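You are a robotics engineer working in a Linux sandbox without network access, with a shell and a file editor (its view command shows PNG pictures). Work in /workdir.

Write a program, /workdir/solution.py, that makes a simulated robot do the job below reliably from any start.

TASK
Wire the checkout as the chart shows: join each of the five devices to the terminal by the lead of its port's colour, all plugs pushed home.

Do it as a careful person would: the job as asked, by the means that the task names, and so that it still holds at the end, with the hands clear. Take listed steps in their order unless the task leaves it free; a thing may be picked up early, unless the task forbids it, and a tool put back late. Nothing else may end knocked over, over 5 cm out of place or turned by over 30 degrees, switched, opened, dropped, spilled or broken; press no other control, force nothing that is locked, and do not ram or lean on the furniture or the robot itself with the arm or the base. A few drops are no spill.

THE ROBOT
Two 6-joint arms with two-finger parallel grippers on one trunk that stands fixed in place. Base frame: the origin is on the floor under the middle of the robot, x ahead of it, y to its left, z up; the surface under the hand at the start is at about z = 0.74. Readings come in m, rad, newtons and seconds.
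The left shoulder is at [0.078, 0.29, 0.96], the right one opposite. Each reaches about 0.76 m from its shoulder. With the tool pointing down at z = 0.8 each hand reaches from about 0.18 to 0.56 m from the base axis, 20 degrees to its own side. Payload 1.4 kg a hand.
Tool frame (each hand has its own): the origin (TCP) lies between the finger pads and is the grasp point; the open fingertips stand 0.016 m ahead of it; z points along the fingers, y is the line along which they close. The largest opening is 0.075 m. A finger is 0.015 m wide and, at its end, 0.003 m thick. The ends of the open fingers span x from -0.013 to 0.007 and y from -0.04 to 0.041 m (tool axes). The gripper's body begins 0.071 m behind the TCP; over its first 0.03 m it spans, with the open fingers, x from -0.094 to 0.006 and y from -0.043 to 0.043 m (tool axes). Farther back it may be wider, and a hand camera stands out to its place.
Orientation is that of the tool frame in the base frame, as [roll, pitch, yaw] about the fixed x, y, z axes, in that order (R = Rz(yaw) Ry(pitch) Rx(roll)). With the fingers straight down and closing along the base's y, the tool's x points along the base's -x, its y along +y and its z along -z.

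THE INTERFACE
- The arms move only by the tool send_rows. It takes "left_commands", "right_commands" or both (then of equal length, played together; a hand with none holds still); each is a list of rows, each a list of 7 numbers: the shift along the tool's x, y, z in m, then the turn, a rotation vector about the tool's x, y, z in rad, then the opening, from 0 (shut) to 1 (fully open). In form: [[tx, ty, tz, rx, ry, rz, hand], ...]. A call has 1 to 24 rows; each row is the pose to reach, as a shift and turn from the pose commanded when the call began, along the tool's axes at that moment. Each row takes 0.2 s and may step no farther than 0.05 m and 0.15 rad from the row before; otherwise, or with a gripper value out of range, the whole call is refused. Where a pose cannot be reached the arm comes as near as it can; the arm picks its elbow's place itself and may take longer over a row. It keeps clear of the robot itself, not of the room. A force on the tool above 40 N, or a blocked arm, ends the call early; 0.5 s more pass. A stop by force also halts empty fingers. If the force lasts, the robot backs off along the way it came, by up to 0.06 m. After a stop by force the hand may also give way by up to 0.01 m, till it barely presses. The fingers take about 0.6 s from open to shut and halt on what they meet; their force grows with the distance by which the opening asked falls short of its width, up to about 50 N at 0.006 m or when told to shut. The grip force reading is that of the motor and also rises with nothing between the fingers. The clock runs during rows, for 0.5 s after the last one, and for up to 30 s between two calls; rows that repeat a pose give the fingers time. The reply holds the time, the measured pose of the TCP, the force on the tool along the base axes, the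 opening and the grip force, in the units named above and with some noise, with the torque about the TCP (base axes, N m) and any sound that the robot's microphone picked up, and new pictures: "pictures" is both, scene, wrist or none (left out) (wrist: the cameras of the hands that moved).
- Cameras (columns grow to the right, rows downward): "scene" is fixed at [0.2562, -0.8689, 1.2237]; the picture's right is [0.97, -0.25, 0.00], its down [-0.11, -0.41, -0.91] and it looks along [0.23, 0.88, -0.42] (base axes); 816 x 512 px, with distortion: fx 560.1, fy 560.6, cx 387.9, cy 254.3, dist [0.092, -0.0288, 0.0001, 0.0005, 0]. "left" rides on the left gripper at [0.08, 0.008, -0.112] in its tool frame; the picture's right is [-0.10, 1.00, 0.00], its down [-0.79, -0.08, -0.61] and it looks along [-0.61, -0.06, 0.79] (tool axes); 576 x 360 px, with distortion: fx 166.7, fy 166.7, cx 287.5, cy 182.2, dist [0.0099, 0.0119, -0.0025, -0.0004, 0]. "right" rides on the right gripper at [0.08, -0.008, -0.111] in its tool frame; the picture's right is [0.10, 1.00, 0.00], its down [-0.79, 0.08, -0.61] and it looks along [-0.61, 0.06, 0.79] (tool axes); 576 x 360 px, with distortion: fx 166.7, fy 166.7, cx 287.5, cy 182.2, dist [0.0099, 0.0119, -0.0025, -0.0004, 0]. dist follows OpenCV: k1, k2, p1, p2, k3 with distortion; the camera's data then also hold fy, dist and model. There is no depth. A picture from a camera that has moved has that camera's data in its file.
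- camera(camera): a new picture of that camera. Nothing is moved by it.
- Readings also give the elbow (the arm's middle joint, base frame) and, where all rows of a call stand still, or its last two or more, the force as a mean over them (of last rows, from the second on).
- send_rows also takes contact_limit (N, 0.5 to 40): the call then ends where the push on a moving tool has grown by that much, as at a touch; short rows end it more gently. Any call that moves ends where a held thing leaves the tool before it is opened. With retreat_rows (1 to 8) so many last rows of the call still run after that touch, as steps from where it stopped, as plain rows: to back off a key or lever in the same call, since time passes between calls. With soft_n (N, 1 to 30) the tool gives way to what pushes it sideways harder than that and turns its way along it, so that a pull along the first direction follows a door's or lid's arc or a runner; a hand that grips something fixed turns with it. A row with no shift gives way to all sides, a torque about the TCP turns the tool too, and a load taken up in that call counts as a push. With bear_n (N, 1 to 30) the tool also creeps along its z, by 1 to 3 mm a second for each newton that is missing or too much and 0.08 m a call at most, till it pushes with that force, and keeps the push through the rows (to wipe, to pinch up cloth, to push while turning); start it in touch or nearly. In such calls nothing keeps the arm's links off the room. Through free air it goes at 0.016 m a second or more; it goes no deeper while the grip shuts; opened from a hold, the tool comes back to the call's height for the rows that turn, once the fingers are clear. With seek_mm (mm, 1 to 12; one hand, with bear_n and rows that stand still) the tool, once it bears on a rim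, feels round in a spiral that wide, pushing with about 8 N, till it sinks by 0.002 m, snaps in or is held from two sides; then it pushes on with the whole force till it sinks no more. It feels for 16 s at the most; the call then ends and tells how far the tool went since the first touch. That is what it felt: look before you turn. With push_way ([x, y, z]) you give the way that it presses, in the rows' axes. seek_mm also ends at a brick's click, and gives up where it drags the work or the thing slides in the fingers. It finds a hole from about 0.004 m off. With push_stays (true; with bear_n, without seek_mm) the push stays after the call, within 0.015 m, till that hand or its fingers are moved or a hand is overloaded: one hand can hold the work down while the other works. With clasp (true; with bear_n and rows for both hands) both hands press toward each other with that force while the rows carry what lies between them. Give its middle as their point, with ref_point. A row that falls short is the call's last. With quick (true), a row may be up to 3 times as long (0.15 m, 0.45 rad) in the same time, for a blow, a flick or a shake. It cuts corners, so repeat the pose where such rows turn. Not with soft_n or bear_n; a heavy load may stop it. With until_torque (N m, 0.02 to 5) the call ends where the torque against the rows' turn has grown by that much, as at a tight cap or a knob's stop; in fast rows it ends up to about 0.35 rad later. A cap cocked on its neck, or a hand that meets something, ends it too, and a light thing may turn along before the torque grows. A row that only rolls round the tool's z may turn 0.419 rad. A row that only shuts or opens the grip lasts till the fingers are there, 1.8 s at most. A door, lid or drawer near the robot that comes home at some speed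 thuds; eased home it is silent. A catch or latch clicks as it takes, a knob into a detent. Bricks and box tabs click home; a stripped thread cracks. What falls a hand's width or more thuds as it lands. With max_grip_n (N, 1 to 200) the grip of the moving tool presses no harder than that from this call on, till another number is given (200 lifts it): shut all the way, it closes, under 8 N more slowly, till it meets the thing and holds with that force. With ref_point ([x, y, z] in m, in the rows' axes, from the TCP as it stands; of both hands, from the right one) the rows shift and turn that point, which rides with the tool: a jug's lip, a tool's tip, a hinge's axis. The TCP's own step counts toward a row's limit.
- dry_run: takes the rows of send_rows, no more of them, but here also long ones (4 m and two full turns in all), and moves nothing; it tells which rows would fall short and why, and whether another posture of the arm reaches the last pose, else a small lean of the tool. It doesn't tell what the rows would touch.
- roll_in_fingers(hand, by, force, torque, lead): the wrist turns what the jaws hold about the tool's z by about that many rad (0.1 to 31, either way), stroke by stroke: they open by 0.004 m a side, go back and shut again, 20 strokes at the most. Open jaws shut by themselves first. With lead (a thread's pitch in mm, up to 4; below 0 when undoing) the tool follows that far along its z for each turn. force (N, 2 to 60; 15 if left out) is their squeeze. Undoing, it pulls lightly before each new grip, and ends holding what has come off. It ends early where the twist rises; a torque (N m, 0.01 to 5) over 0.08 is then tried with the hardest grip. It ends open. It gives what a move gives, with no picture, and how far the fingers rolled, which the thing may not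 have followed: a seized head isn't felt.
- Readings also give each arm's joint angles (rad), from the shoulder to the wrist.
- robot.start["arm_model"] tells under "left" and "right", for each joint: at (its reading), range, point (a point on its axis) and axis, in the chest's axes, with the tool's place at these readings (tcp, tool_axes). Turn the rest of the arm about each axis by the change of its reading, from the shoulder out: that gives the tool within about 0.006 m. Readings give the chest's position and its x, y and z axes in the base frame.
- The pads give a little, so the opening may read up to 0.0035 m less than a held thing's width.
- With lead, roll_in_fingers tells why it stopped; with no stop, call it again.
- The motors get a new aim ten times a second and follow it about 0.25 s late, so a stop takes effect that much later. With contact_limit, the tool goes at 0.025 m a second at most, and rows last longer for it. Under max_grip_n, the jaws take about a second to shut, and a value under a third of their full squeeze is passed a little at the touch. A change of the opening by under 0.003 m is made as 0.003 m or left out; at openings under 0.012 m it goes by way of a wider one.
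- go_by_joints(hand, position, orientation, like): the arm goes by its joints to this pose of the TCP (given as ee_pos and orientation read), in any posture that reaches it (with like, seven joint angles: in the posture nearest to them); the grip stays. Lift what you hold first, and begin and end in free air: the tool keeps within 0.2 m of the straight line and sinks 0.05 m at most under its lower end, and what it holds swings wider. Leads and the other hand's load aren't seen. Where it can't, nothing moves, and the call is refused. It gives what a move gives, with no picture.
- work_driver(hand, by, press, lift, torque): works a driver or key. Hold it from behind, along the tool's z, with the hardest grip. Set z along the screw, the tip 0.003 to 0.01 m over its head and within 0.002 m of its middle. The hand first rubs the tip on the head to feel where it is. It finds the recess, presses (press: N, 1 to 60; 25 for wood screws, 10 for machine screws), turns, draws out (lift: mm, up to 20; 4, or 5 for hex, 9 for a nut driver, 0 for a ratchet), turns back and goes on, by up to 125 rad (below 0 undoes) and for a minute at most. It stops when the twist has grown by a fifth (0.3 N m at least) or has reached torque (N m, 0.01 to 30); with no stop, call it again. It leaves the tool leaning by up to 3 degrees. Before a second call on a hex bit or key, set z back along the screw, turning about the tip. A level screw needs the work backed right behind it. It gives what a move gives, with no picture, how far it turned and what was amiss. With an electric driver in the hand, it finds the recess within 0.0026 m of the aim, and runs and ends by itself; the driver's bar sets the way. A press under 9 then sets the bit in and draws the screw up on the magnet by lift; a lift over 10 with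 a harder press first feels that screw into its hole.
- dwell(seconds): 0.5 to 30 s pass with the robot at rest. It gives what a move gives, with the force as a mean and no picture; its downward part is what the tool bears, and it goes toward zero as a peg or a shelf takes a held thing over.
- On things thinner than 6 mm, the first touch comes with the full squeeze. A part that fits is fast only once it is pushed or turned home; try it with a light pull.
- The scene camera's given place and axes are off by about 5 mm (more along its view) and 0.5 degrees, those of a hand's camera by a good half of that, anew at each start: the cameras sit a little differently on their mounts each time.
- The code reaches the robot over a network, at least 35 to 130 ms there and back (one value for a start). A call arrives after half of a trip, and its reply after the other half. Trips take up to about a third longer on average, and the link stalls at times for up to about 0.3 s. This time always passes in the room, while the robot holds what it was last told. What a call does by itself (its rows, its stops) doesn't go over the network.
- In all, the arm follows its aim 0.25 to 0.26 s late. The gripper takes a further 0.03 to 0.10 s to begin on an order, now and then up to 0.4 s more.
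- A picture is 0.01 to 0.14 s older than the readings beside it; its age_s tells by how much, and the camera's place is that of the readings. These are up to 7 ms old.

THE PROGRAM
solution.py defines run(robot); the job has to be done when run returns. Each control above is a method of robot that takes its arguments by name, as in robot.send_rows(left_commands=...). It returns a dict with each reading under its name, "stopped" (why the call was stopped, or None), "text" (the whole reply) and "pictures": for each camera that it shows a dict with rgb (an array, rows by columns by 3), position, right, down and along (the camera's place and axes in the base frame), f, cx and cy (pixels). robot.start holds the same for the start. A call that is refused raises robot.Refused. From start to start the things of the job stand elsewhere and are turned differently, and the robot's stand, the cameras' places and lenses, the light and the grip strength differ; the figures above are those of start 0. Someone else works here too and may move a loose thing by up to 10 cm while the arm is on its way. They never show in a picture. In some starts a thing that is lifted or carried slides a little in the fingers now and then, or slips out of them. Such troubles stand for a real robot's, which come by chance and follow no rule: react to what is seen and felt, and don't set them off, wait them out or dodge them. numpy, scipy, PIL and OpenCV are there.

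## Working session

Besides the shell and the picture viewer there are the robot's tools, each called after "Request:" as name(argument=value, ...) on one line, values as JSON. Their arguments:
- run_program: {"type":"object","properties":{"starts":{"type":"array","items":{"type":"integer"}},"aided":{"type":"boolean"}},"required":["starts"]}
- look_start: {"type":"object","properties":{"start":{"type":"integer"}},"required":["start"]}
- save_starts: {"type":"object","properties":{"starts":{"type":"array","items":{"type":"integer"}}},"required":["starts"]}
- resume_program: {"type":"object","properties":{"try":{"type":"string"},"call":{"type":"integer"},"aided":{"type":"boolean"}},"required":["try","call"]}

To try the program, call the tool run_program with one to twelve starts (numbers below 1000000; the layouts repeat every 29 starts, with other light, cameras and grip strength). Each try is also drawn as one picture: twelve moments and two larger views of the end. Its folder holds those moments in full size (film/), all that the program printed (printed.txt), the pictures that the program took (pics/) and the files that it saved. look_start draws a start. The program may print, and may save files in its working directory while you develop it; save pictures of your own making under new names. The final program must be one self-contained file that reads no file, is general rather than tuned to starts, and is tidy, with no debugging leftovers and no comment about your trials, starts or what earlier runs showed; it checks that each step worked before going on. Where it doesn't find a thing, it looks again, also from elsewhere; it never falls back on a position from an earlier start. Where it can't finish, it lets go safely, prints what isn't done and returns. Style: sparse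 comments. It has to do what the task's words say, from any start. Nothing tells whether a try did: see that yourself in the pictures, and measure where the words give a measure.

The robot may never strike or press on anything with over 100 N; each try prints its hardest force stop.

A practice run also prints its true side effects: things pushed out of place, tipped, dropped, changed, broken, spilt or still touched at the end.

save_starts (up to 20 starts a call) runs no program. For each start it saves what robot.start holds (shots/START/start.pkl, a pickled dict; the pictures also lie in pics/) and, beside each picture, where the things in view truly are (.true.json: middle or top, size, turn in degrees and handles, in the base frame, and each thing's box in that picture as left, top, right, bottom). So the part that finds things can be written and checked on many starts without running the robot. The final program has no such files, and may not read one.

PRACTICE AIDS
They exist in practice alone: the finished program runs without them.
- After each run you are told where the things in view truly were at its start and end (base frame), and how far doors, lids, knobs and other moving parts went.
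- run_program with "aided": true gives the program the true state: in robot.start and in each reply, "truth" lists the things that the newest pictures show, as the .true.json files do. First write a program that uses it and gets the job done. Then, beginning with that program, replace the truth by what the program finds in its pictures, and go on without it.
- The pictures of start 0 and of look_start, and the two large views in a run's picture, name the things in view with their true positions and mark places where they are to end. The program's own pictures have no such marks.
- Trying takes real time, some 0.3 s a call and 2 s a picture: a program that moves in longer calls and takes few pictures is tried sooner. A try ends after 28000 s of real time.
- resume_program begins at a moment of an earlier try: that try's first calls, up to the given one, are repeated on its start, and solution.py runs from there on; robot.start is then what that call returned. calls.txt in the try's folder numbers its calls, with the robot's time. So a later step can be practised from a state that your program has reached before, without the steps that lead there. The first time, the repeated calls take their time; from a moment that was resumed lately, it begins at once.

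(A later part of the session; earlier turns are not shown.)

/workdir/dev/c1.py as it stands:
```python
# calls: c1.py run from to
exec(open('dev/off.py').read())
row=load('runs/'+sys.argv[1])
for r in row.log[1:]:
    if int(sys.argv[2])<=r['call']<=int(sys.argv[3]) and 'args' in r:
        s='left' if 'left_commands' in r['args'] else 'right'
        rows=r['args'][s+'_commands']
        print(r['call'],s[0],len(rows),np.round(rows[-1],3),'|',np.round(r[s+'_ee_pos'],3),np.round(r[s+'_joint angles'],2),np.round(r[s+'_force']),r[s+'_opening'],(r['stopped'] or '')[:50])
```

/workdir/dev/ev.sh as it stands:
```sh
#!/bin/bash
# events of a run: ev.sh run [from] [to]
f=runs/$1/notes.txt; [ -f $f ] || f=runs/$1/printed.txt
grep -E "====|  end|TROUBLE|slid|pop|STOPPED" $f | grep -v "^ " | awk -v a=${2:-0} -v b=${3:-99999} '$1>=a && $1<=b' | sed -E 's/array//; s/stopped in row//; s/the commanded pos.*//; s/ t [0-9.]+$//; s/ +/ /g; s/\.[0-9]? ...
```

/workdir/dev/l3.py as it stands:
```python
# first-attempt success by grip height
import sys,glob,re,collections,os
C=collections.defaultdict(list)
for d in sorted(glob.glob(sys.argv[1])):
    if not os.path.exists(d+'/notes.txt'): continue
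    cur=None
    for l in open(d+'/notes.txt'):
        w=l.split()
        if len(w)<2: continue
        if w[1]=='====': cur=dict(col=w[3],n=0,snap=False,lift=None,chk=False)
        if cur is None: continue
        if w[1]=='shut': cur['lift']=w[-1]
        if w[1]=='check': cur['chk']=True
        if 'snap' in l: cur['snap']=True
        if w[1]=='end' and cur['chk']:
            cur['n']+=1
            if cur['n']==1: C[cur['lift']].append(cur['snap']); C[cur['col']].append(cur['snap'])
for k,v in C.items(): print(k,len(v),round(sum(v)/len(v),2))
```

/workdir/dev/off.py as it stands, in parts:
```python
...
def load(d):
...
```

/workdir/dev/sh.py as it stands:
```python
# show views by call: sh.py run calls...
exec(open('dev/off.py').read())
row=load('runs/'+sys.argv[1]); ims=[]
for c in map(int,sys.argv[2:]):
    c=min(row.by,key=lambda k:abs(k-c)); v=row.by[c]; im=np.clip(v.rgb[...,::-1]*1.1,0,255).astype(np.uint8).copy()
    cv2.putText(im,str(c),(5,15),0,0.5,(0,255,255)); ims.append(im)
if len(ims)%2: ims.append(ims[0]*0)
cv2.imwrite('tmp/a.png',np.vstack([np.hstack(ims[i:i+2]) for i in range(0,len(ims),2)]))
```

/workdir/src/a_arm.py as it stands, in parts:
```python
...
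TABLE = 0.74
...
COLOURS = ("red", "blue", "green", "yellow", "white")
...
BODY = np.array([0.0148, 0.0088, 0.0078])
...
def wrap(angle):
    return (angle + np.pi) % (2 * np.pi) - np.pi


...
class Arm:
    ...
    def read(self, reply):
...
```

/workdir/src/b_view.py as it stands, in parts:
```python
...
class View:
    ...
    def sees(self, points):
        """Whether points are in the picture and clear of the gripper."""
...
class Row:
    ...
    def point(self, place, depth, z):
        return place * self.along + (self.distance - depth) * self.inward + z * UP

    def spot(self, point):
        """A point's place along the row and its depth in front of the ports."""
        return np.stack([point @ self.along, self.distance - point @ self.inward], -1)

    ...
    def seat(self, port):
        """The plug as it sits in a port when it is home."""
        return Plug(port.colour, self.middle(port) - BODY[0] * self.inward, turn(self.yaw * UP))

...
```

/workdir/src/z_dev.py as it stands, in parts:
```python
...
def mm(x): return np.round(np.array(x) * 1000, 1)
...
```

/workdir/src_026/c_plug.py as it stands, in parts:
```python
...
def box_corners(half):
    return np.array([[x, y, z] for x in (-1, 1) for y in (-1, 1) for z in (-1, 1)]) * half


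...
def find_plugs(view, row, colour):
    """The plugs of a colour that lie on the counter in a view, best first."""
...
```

```bash
cd /workdir; dev/ev.sh 030_start22 380 | head -20; python3 dev/c1.py 030_start22 440 463 | cut -c1-170; tail -12 runs/030_start22/notes.txt | cut -c1-150
```

```text
407 end [12 -0 -1] [-0 -0 0] [509 172 773] -90 92
410 wire yellow [-230 138] 14 right 0 -> 96.5
457 end [9 -0 -0] [-0 0 0] [509 100 774] -90 90
459 TROUBLE the right arm cannot reach that far
459 TROUBLE no yellow plug was found
459 TROUBLE the right arm cannot reach that far
459 TROUBLE the yellow lead is out of reach
459 TROUBLE no yellow plug was found
459 TROUBLE the right arm cannot reach that far
459 TROUBLE the yellow lead is out of reach
459 wire green [357 141] -19 left 0 -> -48.5
459 TROUBLE the right arm cannot reach that far
459 TROUBLE no green plug was found
459 TROUBLE the right arm cannot reach that far
459 drag green left 0 [0.3873 0.2008] -1.32 [-0.0783 0.0163]
459 TROUBLE the right arm cannot reach that far
459 TROUBLE no green plug was found
459 TROUBLE the right arm cannot reach that far
459 TROUBLE the green lead is out of reach
459 wire yellow [96 14] 0 left 0 -> 96.8
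440 r 1 [-0.002  0.     0.006 -0.003  0.006 -0.     0.   ] | [0.468 0.105 0.795] [0.85 1.11 0.   0.91 0.7  1.99 0.84] [-4. -5. -1.] 0.0168 
441 r 1 [-0.006 -0.002 -0.     0.    -0.008  0.004  0.   ] | [0.473 0.104 0.799] [0.84 1.11 0.   0.9  0.7  1.99 0.83] [ 2.  4. -0.] 0.0168 
442 r 1 [-0.005 -0.002  0.002  0.004 -0.002  0.     0.   ] | [0.477 0.102 0.799] [0.83 1.11 0.   0.89 0.71 1.99 0.83] [-7. -7. -0.] 0.0168 
443 r 1 [-0.004 -0.     0.002  0.004 -0.    -0.002  0.   ] | [0.482 0.102 0.8  ] [0.83 1.13 0.   0.85 0.72 1.99 0.83] [-6. -6.  0.] 0.0168 
444 r 1 [-0.004 -0.     0.003  0.001 -0.    -0.003  0.   ] | [0.487 0.101 0.801] [0.82 1.15 0.   0.82 0.74 1.99 0.82] [ -8. -10.   0.] 0.0168 
445 r 1 [0. 0. 0. 0. 0. 0. 0.] | [0.488 0.101 0.801] [0.82 1.15 0.   0.82 0.74 1.99 0.82] [-7. -7. -0.] 0.0168 
446 r 1 [-0.001  0.     0.002  0.001  0.003 -0.005  0.   ] | [0.489 0.102 0.798] [0.82 1.17 0.   0.78 0.75 1.99 0.81] [-7. -8. -0.] 0.0168 
447 r 1 [-0.003 -0.     0.001 -0.001  0.003  0.001  0.   ] | [0.491 0.101 0.799] [0.81 1.18 0.   0.77 0.76 1.98 0.81] [-11. -11.  -1.] 0.0168 
448 r 1 [-0.002  0.     0.001 -0.001  0.     0.001  0.   ] | [0.493 0.101 0.8  ] [0.81 1.19 0.   0.74 0.78 1.98 0.81] [-8. -8.  0.] 0.0168 
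449 r 1 [-0.002  0.     0.001 -0.002 -0.001 -0.     0.   ] | [0.496 0.101 0.8  ] [0.81 1.2  0.   0.71 0.79 1.98 0.8 ] [-10. -10.   1.] 0.0168 
450 r 1 [-0.002  0.     0.002 -0.001  0.    -0.001  0.   ] | [0.497 0.102 0.8  ] [0.8  1.22 0.   0.67 0.81 1.98 0.79] [ 8. 10.  2.] 0.0168 
451 r 1 [-0.002 -0.     0.001  0.001 -0.006  0.007  0.   ] | [0.497 0.101 0.799] [0.8  1.22 0.   0.67 0.81 1.97 0.79] [-8. -7. -0.] 0.0168 
452 r 1 [-0.002  0.     0.001 -0.    -0.007  0.007  0.   ] | [0.497 0.102 0.799] [0.8  1.23 0.   0.67 0.82 1.97 0.79] [-11. -12.   2.] 0.0168 
453 r 1 [-0.002  0.     0.001 -0.    -0.007  0.007  0.   ] | [0.497 0.102 0.799] [0.8  1.23 0.   0.67 0.82 1.97 0.79] [-6. -5.  2.] 0.0168 
454 r 7 [-0.014  0.003 -0.005 -0.01  -0.044  0.02   0.   ] | [0.499 0.101 0.799] [0.8  1.22 0.   0.68 0.8  1.98 0.79] [-10. -10.  -2.] 0.0168 
455 r 9 [-0.002 -0.     0.001 -0.    -0.001  0.001  0.   ] | [0.502 0.101 0.8  ] [0.8  1.23 0.   0.66 0.8  1.98 0.8 ] [-9. -8. -1.] 0.0168 
456 r 15 [-0.002 -0.     0.001  0.001  0.001 -0.001  0.   ] | [0.506 0.101 0.8  ] [0.8  1.26 0.   0.59 0.84 1.98 0.79] [-7. -5. -1.] 0.0168 
457 r 1 [ 0.016 -0.001 -0.002  0.011  0.051 -0.034  0.   ] | [0.504 0.102 0.8  ] [0.8  1.27 0.   0.58 0.85 1.98 0.79] [-1. -2. -2.] 0.0168 
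458 r 3 [ 0.002  0.001 -0.001 -0.002  0.003 -0.005  0.36 ] | [0.505 0.104 0.804] [0.8  1.27 0.   0.57 0.86 1.98 0.79] [-4. -6.  0.] 0.0267 
459 r 4 [-0.014  0.001 -0.027 -0.    -0.     0.     0.36 ] | [0.5  0.1  0.82] [0.8  1.26 0.   0.51 0.95 1.98 0.79] [-2. -2. -2.] 0.0267 
460 l 3 [ 0.004  0.     0.004 -0.006  0.017 -0.005  0.36 ] | [0.332 0.343 0.975] [-0.14 -0.17  0.    2.    0.94  1.54 -0.21] [2. 1. 1.] 0.0267 
461 l 4 [-0.011  0.001 -0.028 -0.    -0.     0.     0.36 ] | [0.33  0.344 1.   ] [-0.15 -0.17  0.    1.9   1.04  1.54 -0.21] [-6. -2. -6.] 0.0267 
462 l 2 [-0.017  0.001 -0.041 -0.002 -0.005  0.002  0.36 ] | [0.33  0.342 1.045] [-0.14 -0.15  0.    1.7   1.21  1.54 -0.21] [-5. -1. -7.] 0.0267 
463 l 3 [ 0.022 -0.003  0.07   0.013  0.006  0.006  0.36 ] | [0.336 0.343 0.976] [-0.15 -0.15  0.    1.98  0.94  1.53 -0.22] [-1. -2.  1.] 0.0267 
  File "solution.py", line 1618, in main
    for arm in job.arms: job.stow(arm)
                         ~~~~~~~~^^^^^
  File "solution.py", line 889, in stow
    arm.move(np.r_[start[:2], 0.88], axes)
    ~~~~~~~~^^^^^^^^^^^^^^^^^^^^^^^^^^^^^^
  File "solution.py", line 228, in move
    q = self.nearby(start + share * (p - start), turn(share * swing) @ axes, q)
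  File "solution.py", line 153, in nearby
    raise Trouble(f"the {self.name} arm cannot reach that far")
<run_path>.Trouble: the right arm cannot reach that far
```

```bash
cd /workdir; for r in 8 9 11 13 18 19 20 21 23; do echo "-- $r"; dev/ev.sh 030_start$r | grep -E "TROUBLE|pop|STOPPED|drag" | grep -v "was blocked"; done; python3 dev/l3.py 'runs/030_*'
```

```text
-- 8
-- 9
-- 11
515 TROUBLE the left arm cannot reach that far
-- 13
249 TROUBLE no white plug was found
261 drag white left 0 [-0.1417 0.1293] -1.32 [-0.0242 0.0763]
452 ['heard: pop']
465 TROUBLE the left arm fell short
547 TROUBLE the left arm fell short
549 TROUBLE the left arm fell short
551 STOPPED short row 2 (row 2: joint 4 at its end (1 is at the shoulder); short by 0.01 m and 0.052 rad)
-- 18
-- 19
-- 20
-- 21
-- 23
209 TROUBLE the white plug did not go in
447 TROUBLE the white plug did not go in
567 TROUBLE the white plug did not go in
685 STOPPED 2 (left hand): the force on the tool passed its limit a
688 TROUBLE the left arm was stopped: 2 (left hand): the force on the tool passed its limit at 46 N (the readi
0.0 63 0.94
white 23 0.83
0.004 29 0.83
blue 22 0.95
red 20 0.95
0.003 10 0.9
yellow 19 0.95
green 18 0.83
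```

```bash
cd /workdir; dev/ev.sh 030_start11 470 560; python3 dev/c1.py 030_start11 510 517 | cut -c1-170; echo; dev/ev.sh 030_start13 
```

```text
496 end [8 1 1] [0 1 -0] [500 -124 777] -91 90
513 end [10 1 1] [-0 0 0] [509 -125 774] -90 90
515 TROUBLE the left arm cannot reach that far
515 wire green [406 76] -8 left 0 -> -45.7
550 end [10 0 0] [-0 0 -0] [509 -45 774] -90 90
555 wire green [82 142] 74 right 0 -> 62.9
510 l 7 [-0.016 -0.001 -0.002 -0.001 -0.049 -0.031  0.   ] | [ 0.499 -0.132  0.801] [0.88 1.24 0.   0.69 0.67 2.12 0.76] [ 3. -6.  2.] 0.0166 
511 l 7 [-0.001  0.    -0.     0.002 -0.002 -0.002  0.   ] | [ 0.502 -0.131  0.803] [0.87 1.24 0.   0.7  0.65 2.13 0.75] [  7. -13.   0.] 0.0166 
512 l 11 [-0.004  0.001  0.001 -0.001 -0.001  0.     0.   ] | [ 0.507 -0.131  0.803] [0.87 1.25 0.   0.67 0.66 2.13 0.75] [ 2. -3. -2.] 0.0166 
513 l 1 [ 0.015 -0.001 -0.002  0.002  0.039  0.028  0.   ] | [ 0.505 -0.132  0.802] [0.87 1.26 0.   0.65 0.67 2.13 0.76] [-10.  12.  -1.] 0.0166 
514 l 3 [ 0.002 -0.001 -0.001 -0.003  0.006  0.003  0.36 ] | [ 0.505 -0.134  0.805] [0.87 1.26 0.   0.63 0.68 2.13 0.76] [-5.  6.  0.] 0.0266 
515 l 4 [-0.018 -0.001 -0.024  0.     0.    -0.     0.36 ] | [ 0.501 -0.129  0.818] [0.87 1.24 0.   0.63 0.74 2.13 0.76] [ 3. -4. -3.] 0.0266 
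516 l 1 [-0.017  0.    -0.019  0.    -0.    -0.     0.427] | [ 0.5   -0.128  0.844] [0.87 1.22 0.   0.57 0.82 2.13 0.75] [ 2. -0. -3.] 0.0317 
517 l 17 [ 0.025  0.544 -0.031  0.043  0.145  0.125  0.427] | [0.446 0.412 0.843] [-0.34  0.3   0.    2.14  0.11  1.34 -0.36] [-5. -2. -1.] 0.0317 

53 shift red [28 93 ] 12 left 0 -> (([20, 144 ]), 0)
85 wire blue [188 67] -10 left 0 -> 242.7
130 end [12 0 0] [0 -0 -0 ] [511 245 774] -90 91
135 wire blue [132 77] -37 left 0 -> 34.3
170 end [13 0 0] [-0 0 0] [511 36 774] -89 90
173 shift red [-76 75] 21 right 0 -> (([4, 80 ]), 0)
211 shift yellow [-339 65] 35 right 0 -> (([-363, 96 ]), 0)
249 TROUBLE no white plug was found
261 drag white left 0 [-0.1417 0.1293] -1.32 [-0.0242 0.0763]
280 wire white [-242 98] 9 right 0 -> -305.6
323 end [15 -0 0] [-0 -0 -0 ] [511 -305 774] -90 90
328 wire white [-169 104] 50 right 0 -> -73.1
370 end [16 -0 0] [0 -0 -0] [511 -72 774] -90 90
373 wire red [110 116] 24 left 0 -> 141.4
408 end [10 -0 -0] [-0 -0 0] [509 143 774] -90 91
413 wire red [28 77] -36 left 0 -> 70.3
452 ['heard: pop']
465 TROUBLE the left arm fell short
481 wire blue [32 88] -66 left 0 -> 33.8
504 slid true 1 moved [1 0 -1] [0 -6 -0] tip [1 -0 1] score 0.87 from tcp [9 0 -18] pitch 7.3
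525 STOPPED 10 (left hand): the arm was blocked; 
526 end [7 0 1] [0 1 -0] [504 36 777] -89 83
535 end [7 0 -0] [0 1 0] [506 35 776] -88 86
541 end [-44 15 -9] [6 9 -0] [451 51 767] -90 75
547 TROUBLE the left arm fell short
547 wire red [76 109] -5 left 0 -> 69.0
549 TROUBLE the left arm fell short
551 STOPPED short row 2 (row 2: joint 4 at its end (1 is at the shoulder); short by 0.01 m and 0.052 rad)
553 wire red [71 100] 3 left 0 -> 69.1
590 end [11 -0 0] [-0 -0 0] [509 72 774] -90 90
595 wire blue [116 179] -54 left 0 -> 33.5
639 end [14 -0 0] [-0 -0 0 ] [511 36 774] -90 90
642 wire yellow [-358 89] 37 right 0 -> -2.8
660 slid true 1 moved [-3 -0 2] [-1 5 0] tip [-3 -0 0 ] score 0.81 from tcp [5 -1 -9] pitch -5.0
679 end [9 -0 0] [0 0 0] [509 -1 774] -90 89
684 shift yellow [-126 144] -77 left 0 -> (([-123, 144 ]), 0)
712 wire yellow [-122 131] -76 right 0 -> -227.4
752 end [11 -0 -0] [-0 0 0] [509 -225 774] -90 90
755 wire green [171 170 ] -7 right 0.72 -> -146.7
772 slid true 1 moved [-4 -0 1] [-0 0 -1] tip [-4 -0 1] score 0.82 from tcp [7 -0 -7] pitch 0.8
789 end [14 -0 -1] [0 0 0] [509 -146 774] -90 89
794 wire green [-49 161] 91 right 0 -> -38.0
841 end [10 -0 -0] [0 0 0] [509 -37 774] -90 90
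```

```bash
cd /workdir; awk '$1>=211 && $1<=281' runs/030_start13/notes.txt | grep -E "plugs|====" | cut -c1-200;  python3 dev/sh.py 030_start13 241 247 413 432 466 526; awk '$1>=413 && $1<=552' runs/030_start13/notes.txt | grep -v look | grep -v step | cut -c1-170; python3 dev/c1.py 030_start13 428 465 | cut -c1-150
```

```text
211 plugs r:(4 79 6),(110 116 24) b: g:(173 170 -7),(278 157 -7) y:(-340 66 35) w:(-241 95 -22),(-141 56 -21)
211 ==== shift yellow [-339.5   65.8] 35 right 0.6  -> (array([-363.5,   96. ]), 0) t 265.9
249 plugs r:(4 79 6),(110 116 24) b: g:(173 170 -7),(278 157 -7) y:(-428 4 56),(-359 89 32) w:
257 plugs r:(111 116 22),(4 80 5) b: g:(174 171 -8),(280 158 -7) y:(-428 5 56),(-359 90 32) w:
259 plugs r:(111 116 22),(4 80 5) b: g:(173 172 -5),(278 158 -16) y:(-428 5 56),(-359 89 32) w:
261 plugs r:(109 116 20),(3 80 -3) b: g:(278 157 -7),(172 170 -7) y:(-428 5 56),(-359 89 32) w:(-140 56 -22)
261 ==== drag white left 0.6 [-0.1417  0.1293] -1.32 [-0.0242  0.0763]
280 plugs r:(3 80 7),(110 116 24) b: g:(278 157 -7),(172 170 -7) y:(-358 90 37),(-427 6 53) w:(-131 123 0),(-243 99 9)
280 ==== wire white [-242.6   98.5] 9 right 0.6  -> -305.6 t 355.3
413 plugs r:(29 77 -36) b: g:(278 157 -8),(172 170 -6) y:(-427 5 54),(-359 90 37) w:
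413 ==== wire red [28.6 77.1] -36 left 0.6  -> 70.3 t 516.5
418 low [0.4427 0.0377 0.7491] -34.5 0.57
425 shut [ 0.5  2.  -0.1] 0.0169 lift 0.003
425 hold true 0 moved [ 1.3  1.1 -0. ] [-0.   0.  -0.6] tip [ 1.3  0.8 -0. ] score 0.63 from tcp [ 11.    1.3 -13.1] pitch -0.0
436 shut [1.1 0.6 0.8] 0.0168 lift 0.004
436 hold true 0 moved [-0.3  1.2 -0. ] [ 0.   0.  -0.6] tip [-0.3  0.9 -0. ] score 0.60 from tcp [  8.3   1.2 -15. ] pitch -0.0
436 covered
437 route [[0.047, 0.092, -0.616], [0.1, 0.055, 0.02]]
440 check true -2 moved [ 0.  -0.1 -0.1] [ 0.  0. -0.] tip [ 0.  -0.1 -0.1] score 0.83 from tcp [  8.3   1.1 -15.1] pitch -2.0
450 trouble the left arm fell short
450 route [[0.066, 0.055, 0.0], [0.069, 0.144, 0.021]]
452    ['heard: pop']
465 TROUBLE the left arm fell short
467 seat blue 242.2 [ 0.1 -0.6 -0. ] 0.85
469 seat red 140.2 [ 0.2 -0.   0.1] 0.82
471 seat blue 33.8 [-0.1  0.1  0. ] 0.0
475 seat white -74.1 [-0.   0.2 -0.1] 0.83
477 seat white -306.5 [-0.1 -0.   0.1] 0.8
481 plugs r:(77 109 -5) b:(33 88 -66) g:(171 170 -8),(278 156 -8) y:(-428 5 53),(-359 90 37) w:
481 ==== wire blue [32.5 88.3] -66 left 0.6  -> 33.8 t 598.6
486 low [0.4325 0.0428 0.7491] -68.2 0.63
494 shut [ 1.5  0.3 -0.2] 0.0173 lift 0.0
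494 hold true 0 moved [-0.5  0.6 -0. ] [ 0.   0.  -0.6] tip [-0.5  0.4 -0. ] score 0.63 from tcp [  8.3   0.8 -10. ] pitch -0.0
501 shut [-1.9  0.   1. ] 0.0168 lift 0.004
501 hold true 0 moved [ 0.5  0.4 -0. ] [ 0.   0.  -0.6] tip [ 0.5  0.1 -0. ] score 0.53 from tcp [ 10.3   0.4 -15.2] pitch -0.0
501 route [[0.034, 0.087, -1.206], [0.063, 0.059, 0.021]]
504 check true 1 moved [-0.   0.1 -0.2] [ 0.  0. -0.] tip [-0.   0.1 -0.2] score 0.67 from tcp [ 10.2   0.5 -15.3] pitch 0.8
504 slid true 1 moved [ 1.2  0.1 -1.8] [ 0.3 -6.5 -0.9] tip [ 1.  -0.3  1.4] score 0.87 from tcp [  9.5   0.7 -18.2] pitch 7.3
504 taken
521   lean [ 4.1 -1.   2.2] [ 0.1  1.2 -0.3] 6 [501.  35. 777.] -89.0 83
522   lean [ 4.6 -1.   2.3] [ 0.1  1.1 -0.2] 12 [502.  35. 777.] -89.0 83
523   lean [ 7.  -1.   1.9] [ 0.1  0.7 -0.1] 22 [504.  35. 777.] -89.0 84
524   lean [ 7.3 -0.9  2. ] [ 0.2  0.8 -0.2] 24 [504.  35. 777.] -89.0 83
525   STOPPED stopped in row 10 (left hand): the arm was blocked; the commanded pose
525   lean [7.2 0.  2.2] [ 0.   1.1 -0.4] 27 [504.  35. 777.] -89.0 83
526   end [7.4 0.2 1.9] [ 0.1  1.  -0.5] [504.  36. 777.] -89.0 83
529   lean [ 6.  -0.9  0.3] [ 0.2 -0.2  0.8] 6 [504.  35. 775.] -88.0 87
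530   lean [ 6.8 -0.4  0.8] [0.4 0.3 0.6] 12 [504.  35. 776.] -88.0 87
531   lean [ 8.1 -0.3  0.8] [0.5 0.3 0.6] 22 [505.  35. 775.] -88.0 86
532   lean [8.5 0.  0.4] [0.6 0.8 0.5] 24 [505.  35. 776.] -88.0 86
533   lean [ 8.6 -0.   0.6] [0.6 0.8 0.5] 27 [506.  35. 776.] -88.0 86
534   lean [ 8.6 -0.2  0.5] [0.6 0.8 0.5] 30 [506.  35. 776.] -88.0 86
535   end [ 7.7  0.1 -0.2] [0.6 1.1 0.5] [506.  35. 776.] -88.0 86
538   lean [ 3.4 -2.4  3.7] [0.2 0.3 0.8] 6 [503.  35. 776.] -88.0 85
539   lean [ 3.3 -2.5  4.5] [0.4 0.7 0.8] 12 [503.  35. 776.] -88.0 85
540   lean [ 3.3 -2.6  4.5] [0.6 1.  0.8] 22 [503.  35. 777.] -88.0 84
541   end [-44.3  15.5  -9.6] [ 6.2  9.8 -0.5] [451.  51. 767.] -90.0 75
543 trouble the left arm fell short
543 route [[0.079, 0.14, 0.024], [0.149, 0.128, 0.021]]
547 TROUBLE the left arm fell short
547 ==== wire red [ 76.7 109.3] -5 left 0.6  -> 69.0 t 703.7
549 TROUBLE the left arm fell short
551   STOPPED short row 2 (row 2: joint 4 at its end (1 is at the shoulder); short by 0.01 m and 0.052 rad)
551 plugs r: b: g:(171 170 -8),(278 156 -8) y:(-428 5 53),(-359 90 37) w:
428 l 1 [-0.004  0.002  0.001  0.005 -0.013  0.002  0.347] | [0.441 0.035 0.77 ] [ 0.62  0.65  0.    1.95 -0.1   1.58 -0.06] [ 0. -0. -1.] 0.026 
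429 l 1 [-0.002 -0.     0.002  0.003 -0.009  0.     0.347] | [0.442 0.033 0.771] [ 0.61  0.65  0.    1.95 -0.1   1.57 -0.06] [-2.  2. -0.] 0.026 
430 l 1 [ 0.    -0.     0.002 -0.002 -0.004  0.002  0.347] | [0.444 0.032 0.772] [ 0.61  0.65  0.    1.95 -0.11  1.57 -0.06] [-2. -0.  0.] 0.026 
431 l 1 [ 0.003 -0.     0.001 -0.002  0.003 -0.001  0.347] | [0.444 0.031 0.772] [ 0.62  0.66  0.    1.95 -0.11  1.58 -0.06] [-1.  0.  2.] 0.026 
432 l 1 [ 0.003 -0.001  0.001 -0.002  0.005 -0.001  0.347] | [0.445 0.031 0.772] [ 0.62  0.65  0.    1.95 -0.11  1.57 -0.06] [-0.  0.  0.] 0.026 
433 l 3 [ 0.001 -0.001 -0.002  0.002  0.009 -0.002  0.   ] | [0.445 0.032 0.773] [ 0.61  0.65  0.    1.95 -0.11  1.58 -0.06] [1. 0. 1.] 0.0177 
434 l 7 [ 0.017  0.     0.002  0.     0.048 -0.001  0.   ] | [0.444 0.034 0.77 ] [ 0.61  0.66  0.    1.95 -0.11  1.57 -0.06] [-2.  0.  1.] 0.0178 
435 l 3 [-0.013  0.001 -0.001 -0.003 -0.038 -0.002  0.   ] | [0.444 0.034 0.77 ] [ 0.61  0.66  0.    1.95 -0.11  1.58 -0.06] [ 0. -1.  0.] 0.0168 
436 l 1 [0. 0. 0. 0. 0. 0. 0.] | [0.444 0.034 0.77 ] [ 0.61  0.66  0.    1.95 -0.11  1.58 -0.06] [ 0. -0. -1.] 0.0168 
437 l 5 [ 0.031 -0.    -0.025 -0.     0.     0.     0.   ] | [0.426 0.049 0.78 ] [ 0.61  0.56  0.    2.12 -0.24  1.58 -0.06] [ 6. -4. -2.] 0.0168 
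438 l 3 [-0.028  0.002 -0.032  0.003  0.044 -0.     0.   ] | [0.419 0.053 0.808] [ 0.61  0.48  0.    2.05  0.    1.57 -0.06] [ 0. -1. -4.] 0.0168 
439 l 11 [-0.015  0.061 -0.005 -0.353 -0.025 -0.53   0.   ] | [0.447 0.067 0.823] [0.58 0.5  0.   1.93 0.13 1.78 0.44] [-4. -3. -4.] 0.0168 
440 l 1 [0. 0. 0. 0. 0. 0. 0.] | [0.447 0.068 0.823] [0.58 0.5  0.   1.93 0.13 1.78 0.44] [-4. -2. -3.] 0.0168 
441 l 3 [-0.005 -0.011  0.008 -0.058 -0.007 -0.02   0.   ] | [0.454 0.068 0.819] [0.59 0.55 0.   1.85 0.2  1.86 0.48] [-3. -3. -2.] 0.0168 
442 l 3 [ 0.013 -0.013  0.022  0.018  0.003  0.006  0.   ] | [0.457 0.067 0.796] [0.6  0.62 0.   1.83 0.18 1.89 0.49] [-9.  3.  2.] 0.0168 
443 l 1 [-0.003 -0.001  0.003 -0.008 -0.03  -0.006  0.   ] | [0.459 0.067 0.795] [0.61 0.63 0.   1.83 0.16 1.91 0.49] [-2. -0.  3.] 0.0168 
444 l 1 [-0.004 -0.001  0.002  0.003 -0.017 -0.007  0.   ] | [0.461 0.067 0.794] [0.61 0.64 0.   1.83 0.15 1.91 0.48] [-4. -2.  3.] 0.0168 
445 l 1 [-0.004 -0.     0.002  0.001 -0.01  -0.005  0.   ] | [0.462 0.066 0.793] [0.61 0.64 0.   1.83 0.14 1.91 0.48] [-8.  1.  3.] 0.0168 
446 l 1 [-0.005  0.     0.001  0.001 -0.011 -0.005  0.   ] | [0.463 0.066 0.793] [0.6  0.64 0.   1.83 0.14 1.91 0.48] [-6.  1.  4.] 0.0168 
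447 l 1 [-0.005  0.001  0.001 -0.001 -0.006 -0.004  0.   ] | [0.465 0.066 0.793] [0.6  0.65 0.   1.82 0.14 1.91 0.48] [-8. -0.  0.] 0.0168 
448 l 1 [-0.005  0.002  0.001 -0.001 -0.006 -0.005  0.   ] | [0.466 0.066 0.793] [0.6  0.65 0.   1.81 0.15 1.91 0.48] [-7. -1.  1.] 0.0168 
449 l 1 [-0.005  0.002  0.001 -0.002 -0.009 -0.008  0.   ] | [0.467 0.066 0.793] [0.59 0.65 0.   1.81 0.15 1.9  0.48] [-10.   0.   1.] 0.0168 
450 l 2 [ 0.036 -0.011 -0.012  0.051  0.118  0.055  0.   ] | [0.461 0.063 0.79 ] [0.6  0.65 0.   1.81 0.17 1.87 0.48] [-3.  2.  1.] 0.0168 
451 l 2 [-0.016  0.    -0.026 -0.01  -0.055  0.004  0.   ] | [0.458 0.062 0.811] [0.61 0.59 0.   1.83 0.18 1.89 0.48] [ 4. -4. -3.] 0.0168 
452 l 5 [ 0.065 -0.003 -0.061  0.002 -0.019 -0.021  0.   ] | [0.388 0.056 0.833] [0.76 0.35 0.   2.15 0.05 2.01 0.63] [ 3. -2. -1.] 0.0168 
453 l 4 [ 0.034  0.002  0.023 -0.012  0.048  0.023  0.   ] | [0.367 0.069 0.796] [0.77 0.42 0.   2.19 0.05 2.02 0.63] [-2.  3.  3.] 0.0168 
454 l 1 [ 0.001 -0.005  0.006  0.017  0.001 -0.01   0.   ] | [0.367 0.068 0.787] [0.77 0.44 0.   2.2  0.02 2.01 0.63] [-0. -1.  1.] 0.0168 
455 l 1 [ 0.001 -0.004  0.006  0.016 -0.003 -0.01   0.   ] | [0.369 0.065 0.782] [ 0.77  0.46  0.    2.2  -0.01  2.    0.64] [-0. -0.  1.] 0.0168 
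456 l 1 [ 0.002  0.     0.005  0.002 -0.001 -0.005  0.   ] | [0.371 0.063 0.777] [ 0.77  0.48  0.    2.2  -0.04  2.    0.64] [-1.  0.  1.] 0.0168 
457 l 1 [ 0.003  0.002  0.004 -0.004  0.    -0.001  0.   ] | [0.373 0.062 0.775] [ 0.76  0.49  0.    2.2  -0.06  1.99  0.64] [0. 0. 2.] 0.0168 
458 l 1 [ 0.004  0.004  0.003 -0.009  0.008  0.003  0.   ] | [0.374 0.063 0.772] [ 0.76  0.5   0.    2.2  -0.07  2.    0.64] [-0.  1.  4.] 0.0168 
459 l 1 [ 0.004  0.002  0.001 -0.006  0.006  0.004  0.   ] | [0.374 0.065 0.772] [ 0.76  0.5   0.    2.2  -0.07  2.    0.64] [-1.  0.  4.] 0.0168 
460 l 1 [ 0.003  0.001  0.001 -0.004  0.007  0.005  0.   ] | [0.374 0.066 0.771] [ 0.76  0.5   0.    2.2  -0.07  2.    0.64] [-0.  1.  6.] 0.0168 
461 l 1 [ 0.003 -0.     0.     0.001  0.007  0.005  0.   ] | [0.373 0.066 0.77 ] [ 0.76  0.51  0.    2.2  -0.07  2.    0.64] [-1.  1.  4.] 0.0168 
462 l 1 [ 0.002 -0.001 -0.     0.003  0.008  0.005  0.   ] | [0.373 0.066 0.769] [ 0.76  0.51  0.    2.2  -0.08  2.    0.64] [-0.  1.  6.] 0.0168 
463 l 3 [-0.016 -0.002 -0.003 -0.003 -0.048 -0.016  0.36 ] | [0.374 0.067 0.769] [ 0.76  0.51  0.    2.2  -0.08  2.01  0.64] [ 0. -0.  1.] 0.0268 
464 l 4 [-0.018  0.    -0.024  0.    -0.    -0.     0.36 ] | [0.371 0.07  0.792] [0.76 0.43 0.   2.19 0.02 2.01 0.63] [ 0.  1. -3.] 0.0268 
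465 l 2 [-0.031 -0.002 -0.037  0.008 -0.01  -0.006  0.36 ] | [0.374 0.068 0.839] [0.76 0.31 0.   2.13 0.19 2.01 0.63] [-2.  1. -2.] 0.0268 
```

View /workdir/tmp/a.png

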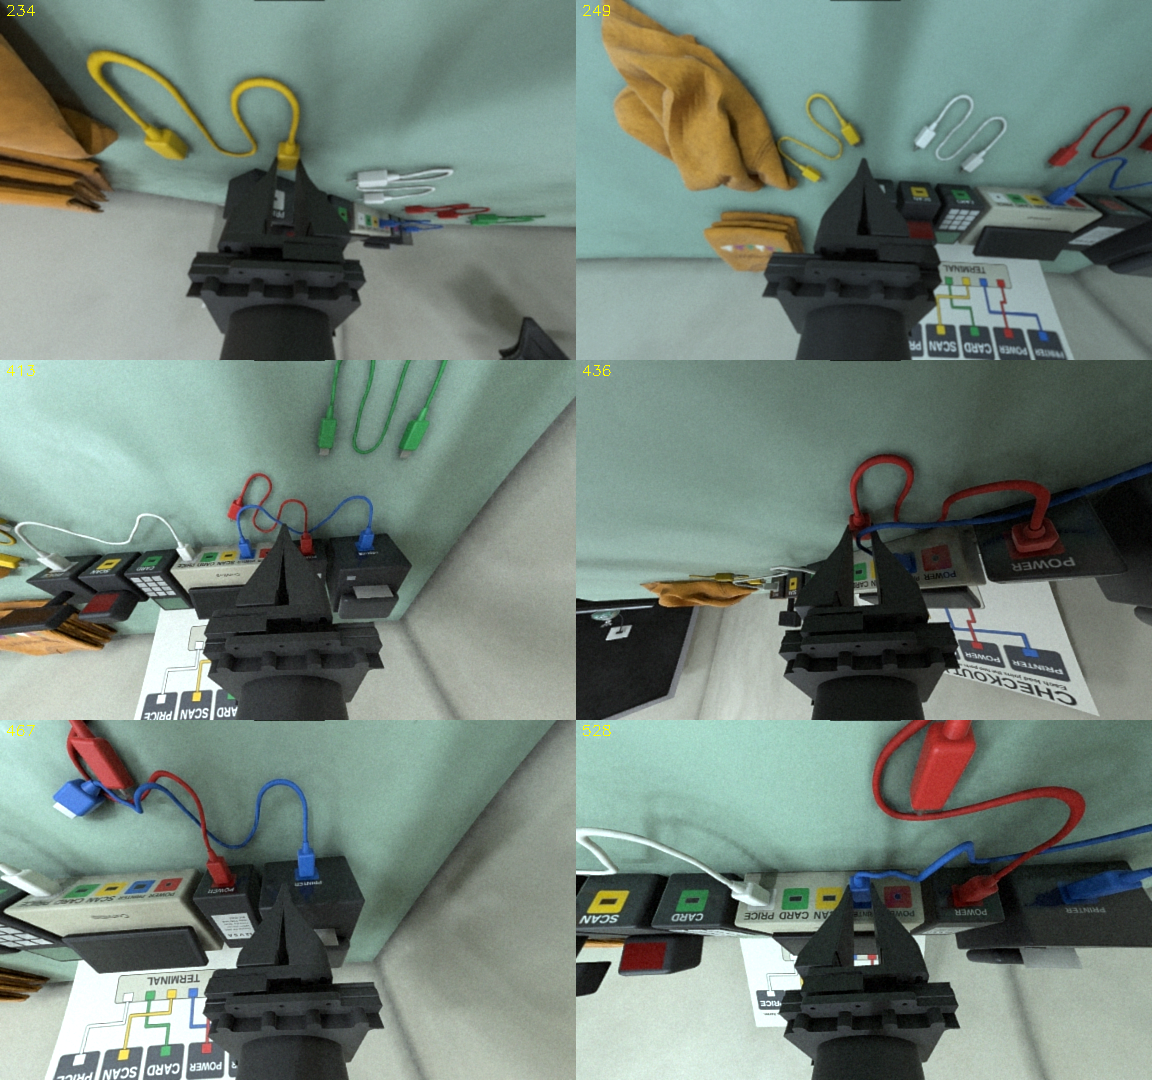

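```bash
cd /workdir; python3 dev/c1.py 030_start13 521 553 | cut -c1-150; grep -h -E "^[0-9]+ (hold|shut)" runs/030_*/notes.txt | awk '{ if ($2=="shut") lift=$NF; else { for(i=1;i<=NF;i++) if($i=="score") s=$(i+1); if (lift=="0.004") print prev, "->", $4, s; prev=$4" "s } }' | tr '\n' ';'
```

```text
521 l 7 [-0.017 -0.005 -0.01   0.012 -0.05  -0.016  0.   ] | [0.49  0.03  0.799] [0.61 0.82 0.   1.42 0.47 1.85 0.54] [ 4. -5.  1.] 0.0168 
522 l 11 [-0.002 -0.    -0.    -0.001 -0.001  0.     0.   ] | [0.491 0.03  0.799] [0.61 0.82 0.   1.43 0.46 1.85 0.54] [ 3. -4.  1.] 0.0168 
523 l 15 [-0.     0.     0.    -0.001 -0.    -0.     0.   ] | [0.493 0.03  0.799] [0.61 0.83 0.   1.42 0.46 1.85 0.54] [-6.  1.  0.] 0.0168 
524 l 15 [-0.002  0.     0.002 -0.     0.     0.001  0.   ] | [0.493 0.03  0.799] [0.61 0.83 0.   1.42 0.46 1.85 0.53] [-11.   5.  -0.] 0.0168 
525 l 15 [-0.     0.     0.     0.     0.001  0.001  0.   ] | [0.493 0.031 0.799] [0.6  0.83 0.   1.42 0.47 1.84 0.53] [-5.  2. -4.] 0.0168 stopped in
526 l 1 [0. 0. 0. 0. 0. 0. 0.] | [0.493 0.031 0.799] [0.6  0.83 0.   1.42 0.46 1.84 0.53] [-0. -2. -1.] 0.0168 
527 l 4 [ 0.033 -0.001 -0.017 -0.001 -0.052 -0.011  0.   ] | [0.486 0.026 0.796] [0.64 0.74 0.   1.64 0.2  1.92 0.56] [16. -8. -9.] 0.0168 
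528 l 1 [0. 0. 0. 0. 0. 0. 0.] | [0.486 0.026 0.796] [0.64 0.74 0.   1.64 0.2  1.92 0.56] [12. -6. -6.] 0.0168 
529 l 7 [-0.021 -0.     0.006 -0.01   0.04   0.016  0.   ] | [0.49  0.029 0.798] [0.63 0.79 0.   1.52 0.36 1.9  0.55] [-1.  2. -6.] 0.0168 
530 l 11 [-0.002  0.003  0.001 -0.002  0.    -0.004  0.   ] | [0.49  0.029 0.798] [0.62 0.79 0.   1.5  0.37 1.89 0.55] [ 5. -4. -5.] 0.0168 
531 l 15 [-0.001  0.001  0.    -0.    -0.     0.     0.   ] | [0.492 0.029 0.798] [0.62 0.8  0.   1.5  0.37 1.9  0.55] [ 5. -4. -5.] 0.0168 
532 l 15 [-0.001  0.     0.001 -0.    -0.     0.     0.   ] | [0.492 0.03  0.798] [0.62 0.8  0.   1.48 0.39 1.89 0.54] [ 1. -3. -1.] 0.0168 
533 l 15 [-0.     0.     0.001  0.    -0.    -0.     0.   ] | [0.492 0.03  0.798] [0.62 0.8  0.   1.48 0.39 1.89 0.54] [ 5. -5. -4.] 0.0168 
534 l 19 [-0. -0. -0.  0. -0.  0.  0.] | [0.492 0.03  0.798] [0.62 0.8  0.   1.48 0.39 1.89 0.54] [ 2. -3. -3.] 0.0168 
535 l 1 [ 0.021  0.002 -0.003 -0.019  0.065  0.026  0.   ] | [0.49  0.027 0.798] [0.62 0.8  0.   1.48 0.39 1.89 0.55] [ 7. -4. -4.] 0.0168 
536 l 4 [ 0.032  0.    -0.018  0.015 -0.053 -0.001  0.   ] | [0.484 0.026 0.796] [0.65 0.72 0.   1.7  0.12 1.94 0.57] [ 22.  -9. -14.] 0.0169 
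537 l 1 [0. 0. 0. 0. 0. 0. 0.] | [0.484 0.026 0.796] [0.65 0.72 0.   1.7  0.12 1.94 0.57] [ 22.  -8. -14.] 0.0169 
538 l 7 [-0.02  -0.001  0.006 -0.022  0.032  0.027  0.   ] | [0.485 0.027 0.799] [0.64 0.76 0.   1.58 0.29 1.93 0.56] [  4.   2. -10.] 0.0168 
539 l 11 [-0.     0.001 -0.001 -0.002  0.001 -0.003  0.   ] | [0.485 0.026 0.8  ] [0.64 0.76 0.   1.56 0.31 1.92 0.56] [16. -8. -9.] 0.0168 
540 l 15 [-0.    -0.    -0.001 -0.    -0.    -0.     0.   ] | [0.485 0.026 0.8  ] [0.64 0.77 0.   1.56 0.32 1.92 0.56] [16. -8. -9.] 0.0168 
541 l 1 [ 0.021  0.001 -0.003 -0.021  0.066  0.023  0.   ] | [0.439 0.04  0.79 ] [0.67 0.75 0.   1.58 0.5  1.92 0.57] [ 6. -5. -2.] 0.0168 
542 l 7 [ 0.012  0.007 -0.008  0.014 -0.036 -0.02   0.   ] | [0.42  0.051 0.796] [0.68 0.66 0.   1.72 0.44 1.92 0.58] [ 4. -3. -1.] 0.0168 
543 l 2 [ 0.042  0.019 -0.027 -0.074  0.175  0.091  0.   ] | [0.375 0.07  0.801] [0.7  0.63 0.   1.72 0.65 1.89 0.58] [ 2. -1. -2.] 0.0168 
544 l 8 [ 0.03   0.032 -0.033  0.05  -0.171 -0.085  0.   ] | [0.336 0.098 0.832] [0.74 0.29 0.   2.12 0.43 1.95 0.64] [ 3. -1. -0.] 0.0168 
545 l 2 [ 0.025  0.016 -0.04  -0.06   0.166  0.089  0.   ] | [0.298 0.114 0.855] [0.77 0.25 0.   2.05 0.73 1.92 0.65] [ 0.  2. -4.] 0.0168 
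546 l 4 [ 0.025  0.018 -0.036 -0.075  0.154  0.083  0.36 ] | [0.262 0.132 0.884] [0.79 0.24 0.   1.96 1.03 1.88 0.64] [-0.  1. -2.] 0.0268 
547 l 2 [ 0.027  0.021 -0.036 -0.075  0.169  0.087  0.36 ] | [0.232 0.145 0.924] [0.81 0.25 0.   1.84 1.32 1.84 0.64] [-4.  5. -4.] 0.0268 
548 l 8 [-0.144 -0.034  0.044  0.226 -0.52  -0.152  0.427] | [0.367 0.094 0.871] [0.69 0.26 0.   2.   0.5  1.9  0.48] [ 0. -1.  3.] 0.0318 
549 l 2 [ 0.018  0.005 -0.041 -0.035  0.155  0.065  0.427] | [0.33  0.109 0.887] [0.71 0.26 0.   1.9  0.8  1.88 0.48] [ 0.  1. -4.] 0.0318 
550 l 5 [-0.055  0.002  0.03   0.05   0.446 -0.109  0.   ] | [0.392 0.096 0.884] [0.52 0.81 0.   1.1  1.37 1.62 0.46] [-8.  5. -1.] 0.0 
551 l 2 [ 0.036  0.006 -0.015 -0.09   0.148  0.043  0.   ] | [0.368 0.105 0.897] [0.54 0.83 0.   1.05 1.52 1.62 0.46] [-8.  6. -2.] 0.0 
552 l 4 [-0.093  0.059  0.008  0.166 -0.254 -0.036  0.   ] | [0.459 0.153 0.876] [0.33 0.82 0.   1.08 1.23 1.59 0.27] [ 2. -1.  0.] 0.0 
553 l 1 [0. 0. 0. 0. 0. 0. 0.] | [0.461 0.154 0.876] [0.33 0.82 0.   1.08 1.23 1.59 0.27] [ 0. -2. -1.] 0.0 
0 0.76 -> 0 0.72;0 0.64 -> 0 0.76;0 0.73 -> 1 0.81;0 0.76 -> 0 0.83;0 0.76 -> 0 0.83;0 0.68 -> 0 0.77;0 0.68 -> 0 0.71;0 0.63 -> 0 0.60;0 0.63 -> 0 0.53;0 0.65 -> 0 0.68;0 0.73 -> 0 0.81;0 0.75 -> 0 0.74;0 0.68 -> 0 0.85;1 0.65 -> 0 0.78;0 0.53 -> 0 0.65;-4 0.65 -> 0 0.72;0 0.69 -> 0 0.85;-5 0.69 -> 0 0.74;0 0.73 -> 0 0.81;1 0.58 -> 0 0.63;1 0.68 -> 0 0.73;-11 0.71 -> -9 0.82;0 0.73 -> 0 0.69;4 0.63 -> 0 0.82;0 0.62 -> 0 0.82;0 0.75 -> 0 0.85;0 0.75 -> 0 0.71;0 0.71 -> 1 0.40;0 0.68 -> 0 0.45;1 0.76 -> 0 0.82;0 0.71 -> 0 0.77;0 0.74 -> 0 0.79;0 0.48 -> 0 0.61;0 0.65 -> 0 0.68;0 0.70 -> 0 0.61;0 0.67 -> 0 0.82;0 0.56 -> 0 0.61;
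```

```bash
cd /workdir; cat > dev/f2.py <<'E'
# recall of find_plugs on top views, against truth
exec(open('dev/off.py').read())
import collections,re
real=fit_plug; TR=[]
def fit_plug(v,row,p,s):
    f=real(v,row,p,s); TR.append((p,f)); return f
S=collections.defaultdict(list); misses=[]; false=[]
for d in sorted(glob.glob(sys.argv[1])):
    row=load(d); by={r.get('call'):r for r in row.log[1:]}
    calls=[int(l.split()[0]) for l in open(d+'/notes.txt') if re.match(r'\d+ plugs',l)]
    mid=np.mean(row.places); y0=min((0,0.05,0.1),key=lambda y:abs(y-0.0283-mid))-0.0283; face=0.524 if row.distance>0.5 else 0.474
    for c in sorted(set(calls))[::int(sys.argv[2]) if len(sys.argv)>2 else 1]:
        if c not in row.by: continue
        v=row.by[c]; T=[(t['name'].split()[0],row.point(t['centre'][1]-y0+mid,face-t['centre'][0],t['centre'][2]),t) for t in by[c]['truth'] if 'plug' in t['name']]
        for p in row.ports: p.filled=any(np.linalg.norm(row.seat(p).middle-x[1])<0.008 for x in T)
        for col in COLOURS:
            TR.clear(); F=find_plugs(v,row,col)
            for f in F:
                if not any(k==col and np.linalg.norm((f.middle-x)[:2])<0.01 for k,x,t in T): false.append((d[5:],c,col,mm(row.spot(f.middle)) if 0 else np.round(row.spot(f.middle),3),round(f.score,2)))
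            for k,x,t in T:
                if k!=col or x[2]>0.76 or np.linalg.norm((x-v.eye)[:2])>1.1*(v.eye[2]-TABLE) or not v.sees(x+1.5*box_corners(BODY)).all(): continue
                hit=[f for f in F if np.linalg.norm((f.middle-x)[:2])<0.01]
                ok=bool(hit) and abs(wrap(hit[0].yaw-np.radians(t['yaw']+90)))<0.35
                S[col].append((ok,hit[0].score if hit else np.nan))
                if not ok: misses.append((d[5:],c,col,np.round(row.spot(x),3),t['tilt'],'yaw' if hit else '',[(round(p.score,2),round(f.score,2)) for p,f in TR if np.linalg.norm((p.middle-x)[:2])<0.015]))
for k,x in S.items(): x=np.array(x); print(k,len(x),x[:,0].mean().round(3),np.nanpercentile(x[:,1],[5,25,50]).round(2))
for m in misses[:45]: print(*m)
print('false',len(false))
for m in false[:25]: print(*m)
E
python3 dev/f2.py 'runs/030_*'
```

```text
blue 110 0.973 [0.56 0.78 0.83]
green 151 0.96 [0.61 0.76 0.81]
red 155 1.0 [0.63 0.75 0.79]
white 102 0.853 [0.53 0.69 0.76]
yellow 109 0.982 [0.55 0.76 0.82]
030_start11 37 white [-0.033  0.093] 90  [(0.85, np.float64(0.55))]
030_start13 42 yellow [-0.429  0.   ] 90  []
030_start13 42 white [-0.143  0.053] 90  []
030_start13 42 white [-0.243  0.092] 90  []
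030_start13 44 white [-0.243  0.092] 90  []
030_start13 46 white [-0.243  0.092] 90  []
030_start13 249 white [-0.143  0.053] 90  []
030_start13 249 white [-0.243  0.092] 90  []
030_start18 42 white [-0.134  0.088] 90  []
030_start18 42 white [-0.236  0.123] 90  []
030_start20 42 white [-0.223  0.084] 90  []
030_start20 161 blue [-0.002  0.172] 90  [(0.67, np.float64(0.41))]
030_start20 202 blue [-0.002  0.172] 90  [(0.81, np.float64(0.53))]
030_start22 42 white [-0.133  0.097] 90  []
030_start22 103 white [-0.031  0.061] 90  [(0.88, np.float64(0.53))]
030_start23 42 white [-0.089  0.07 ] 90  []
030_start8 99 yellow [-0.316  0.143] 90  [(0.85, np.float64(0.49))]
030_start8 364 green [0.261 0.142] 90  [(0.82, np.float64(0.47))]
030_start9 33 green [ 0.389 -0.035] 90  []
030_start9 42 white [-0.145  0.12 ] 90  []
030_start9 42 white [-0.234  0.058] 90  []
030_start9 49 blue [0.179 0.038] 90  [(0.89, np.float64(0.54))]
030_start9 49 green [ 0.389 -0.035] 90  []
030_start9 53 green [ 0.389 -0.035] 90  []
030_start9 490 green [ 0.389 -0.035] 90  []
030_start9 494 green [ 0.389 -0.035] 90  []
false 0
```

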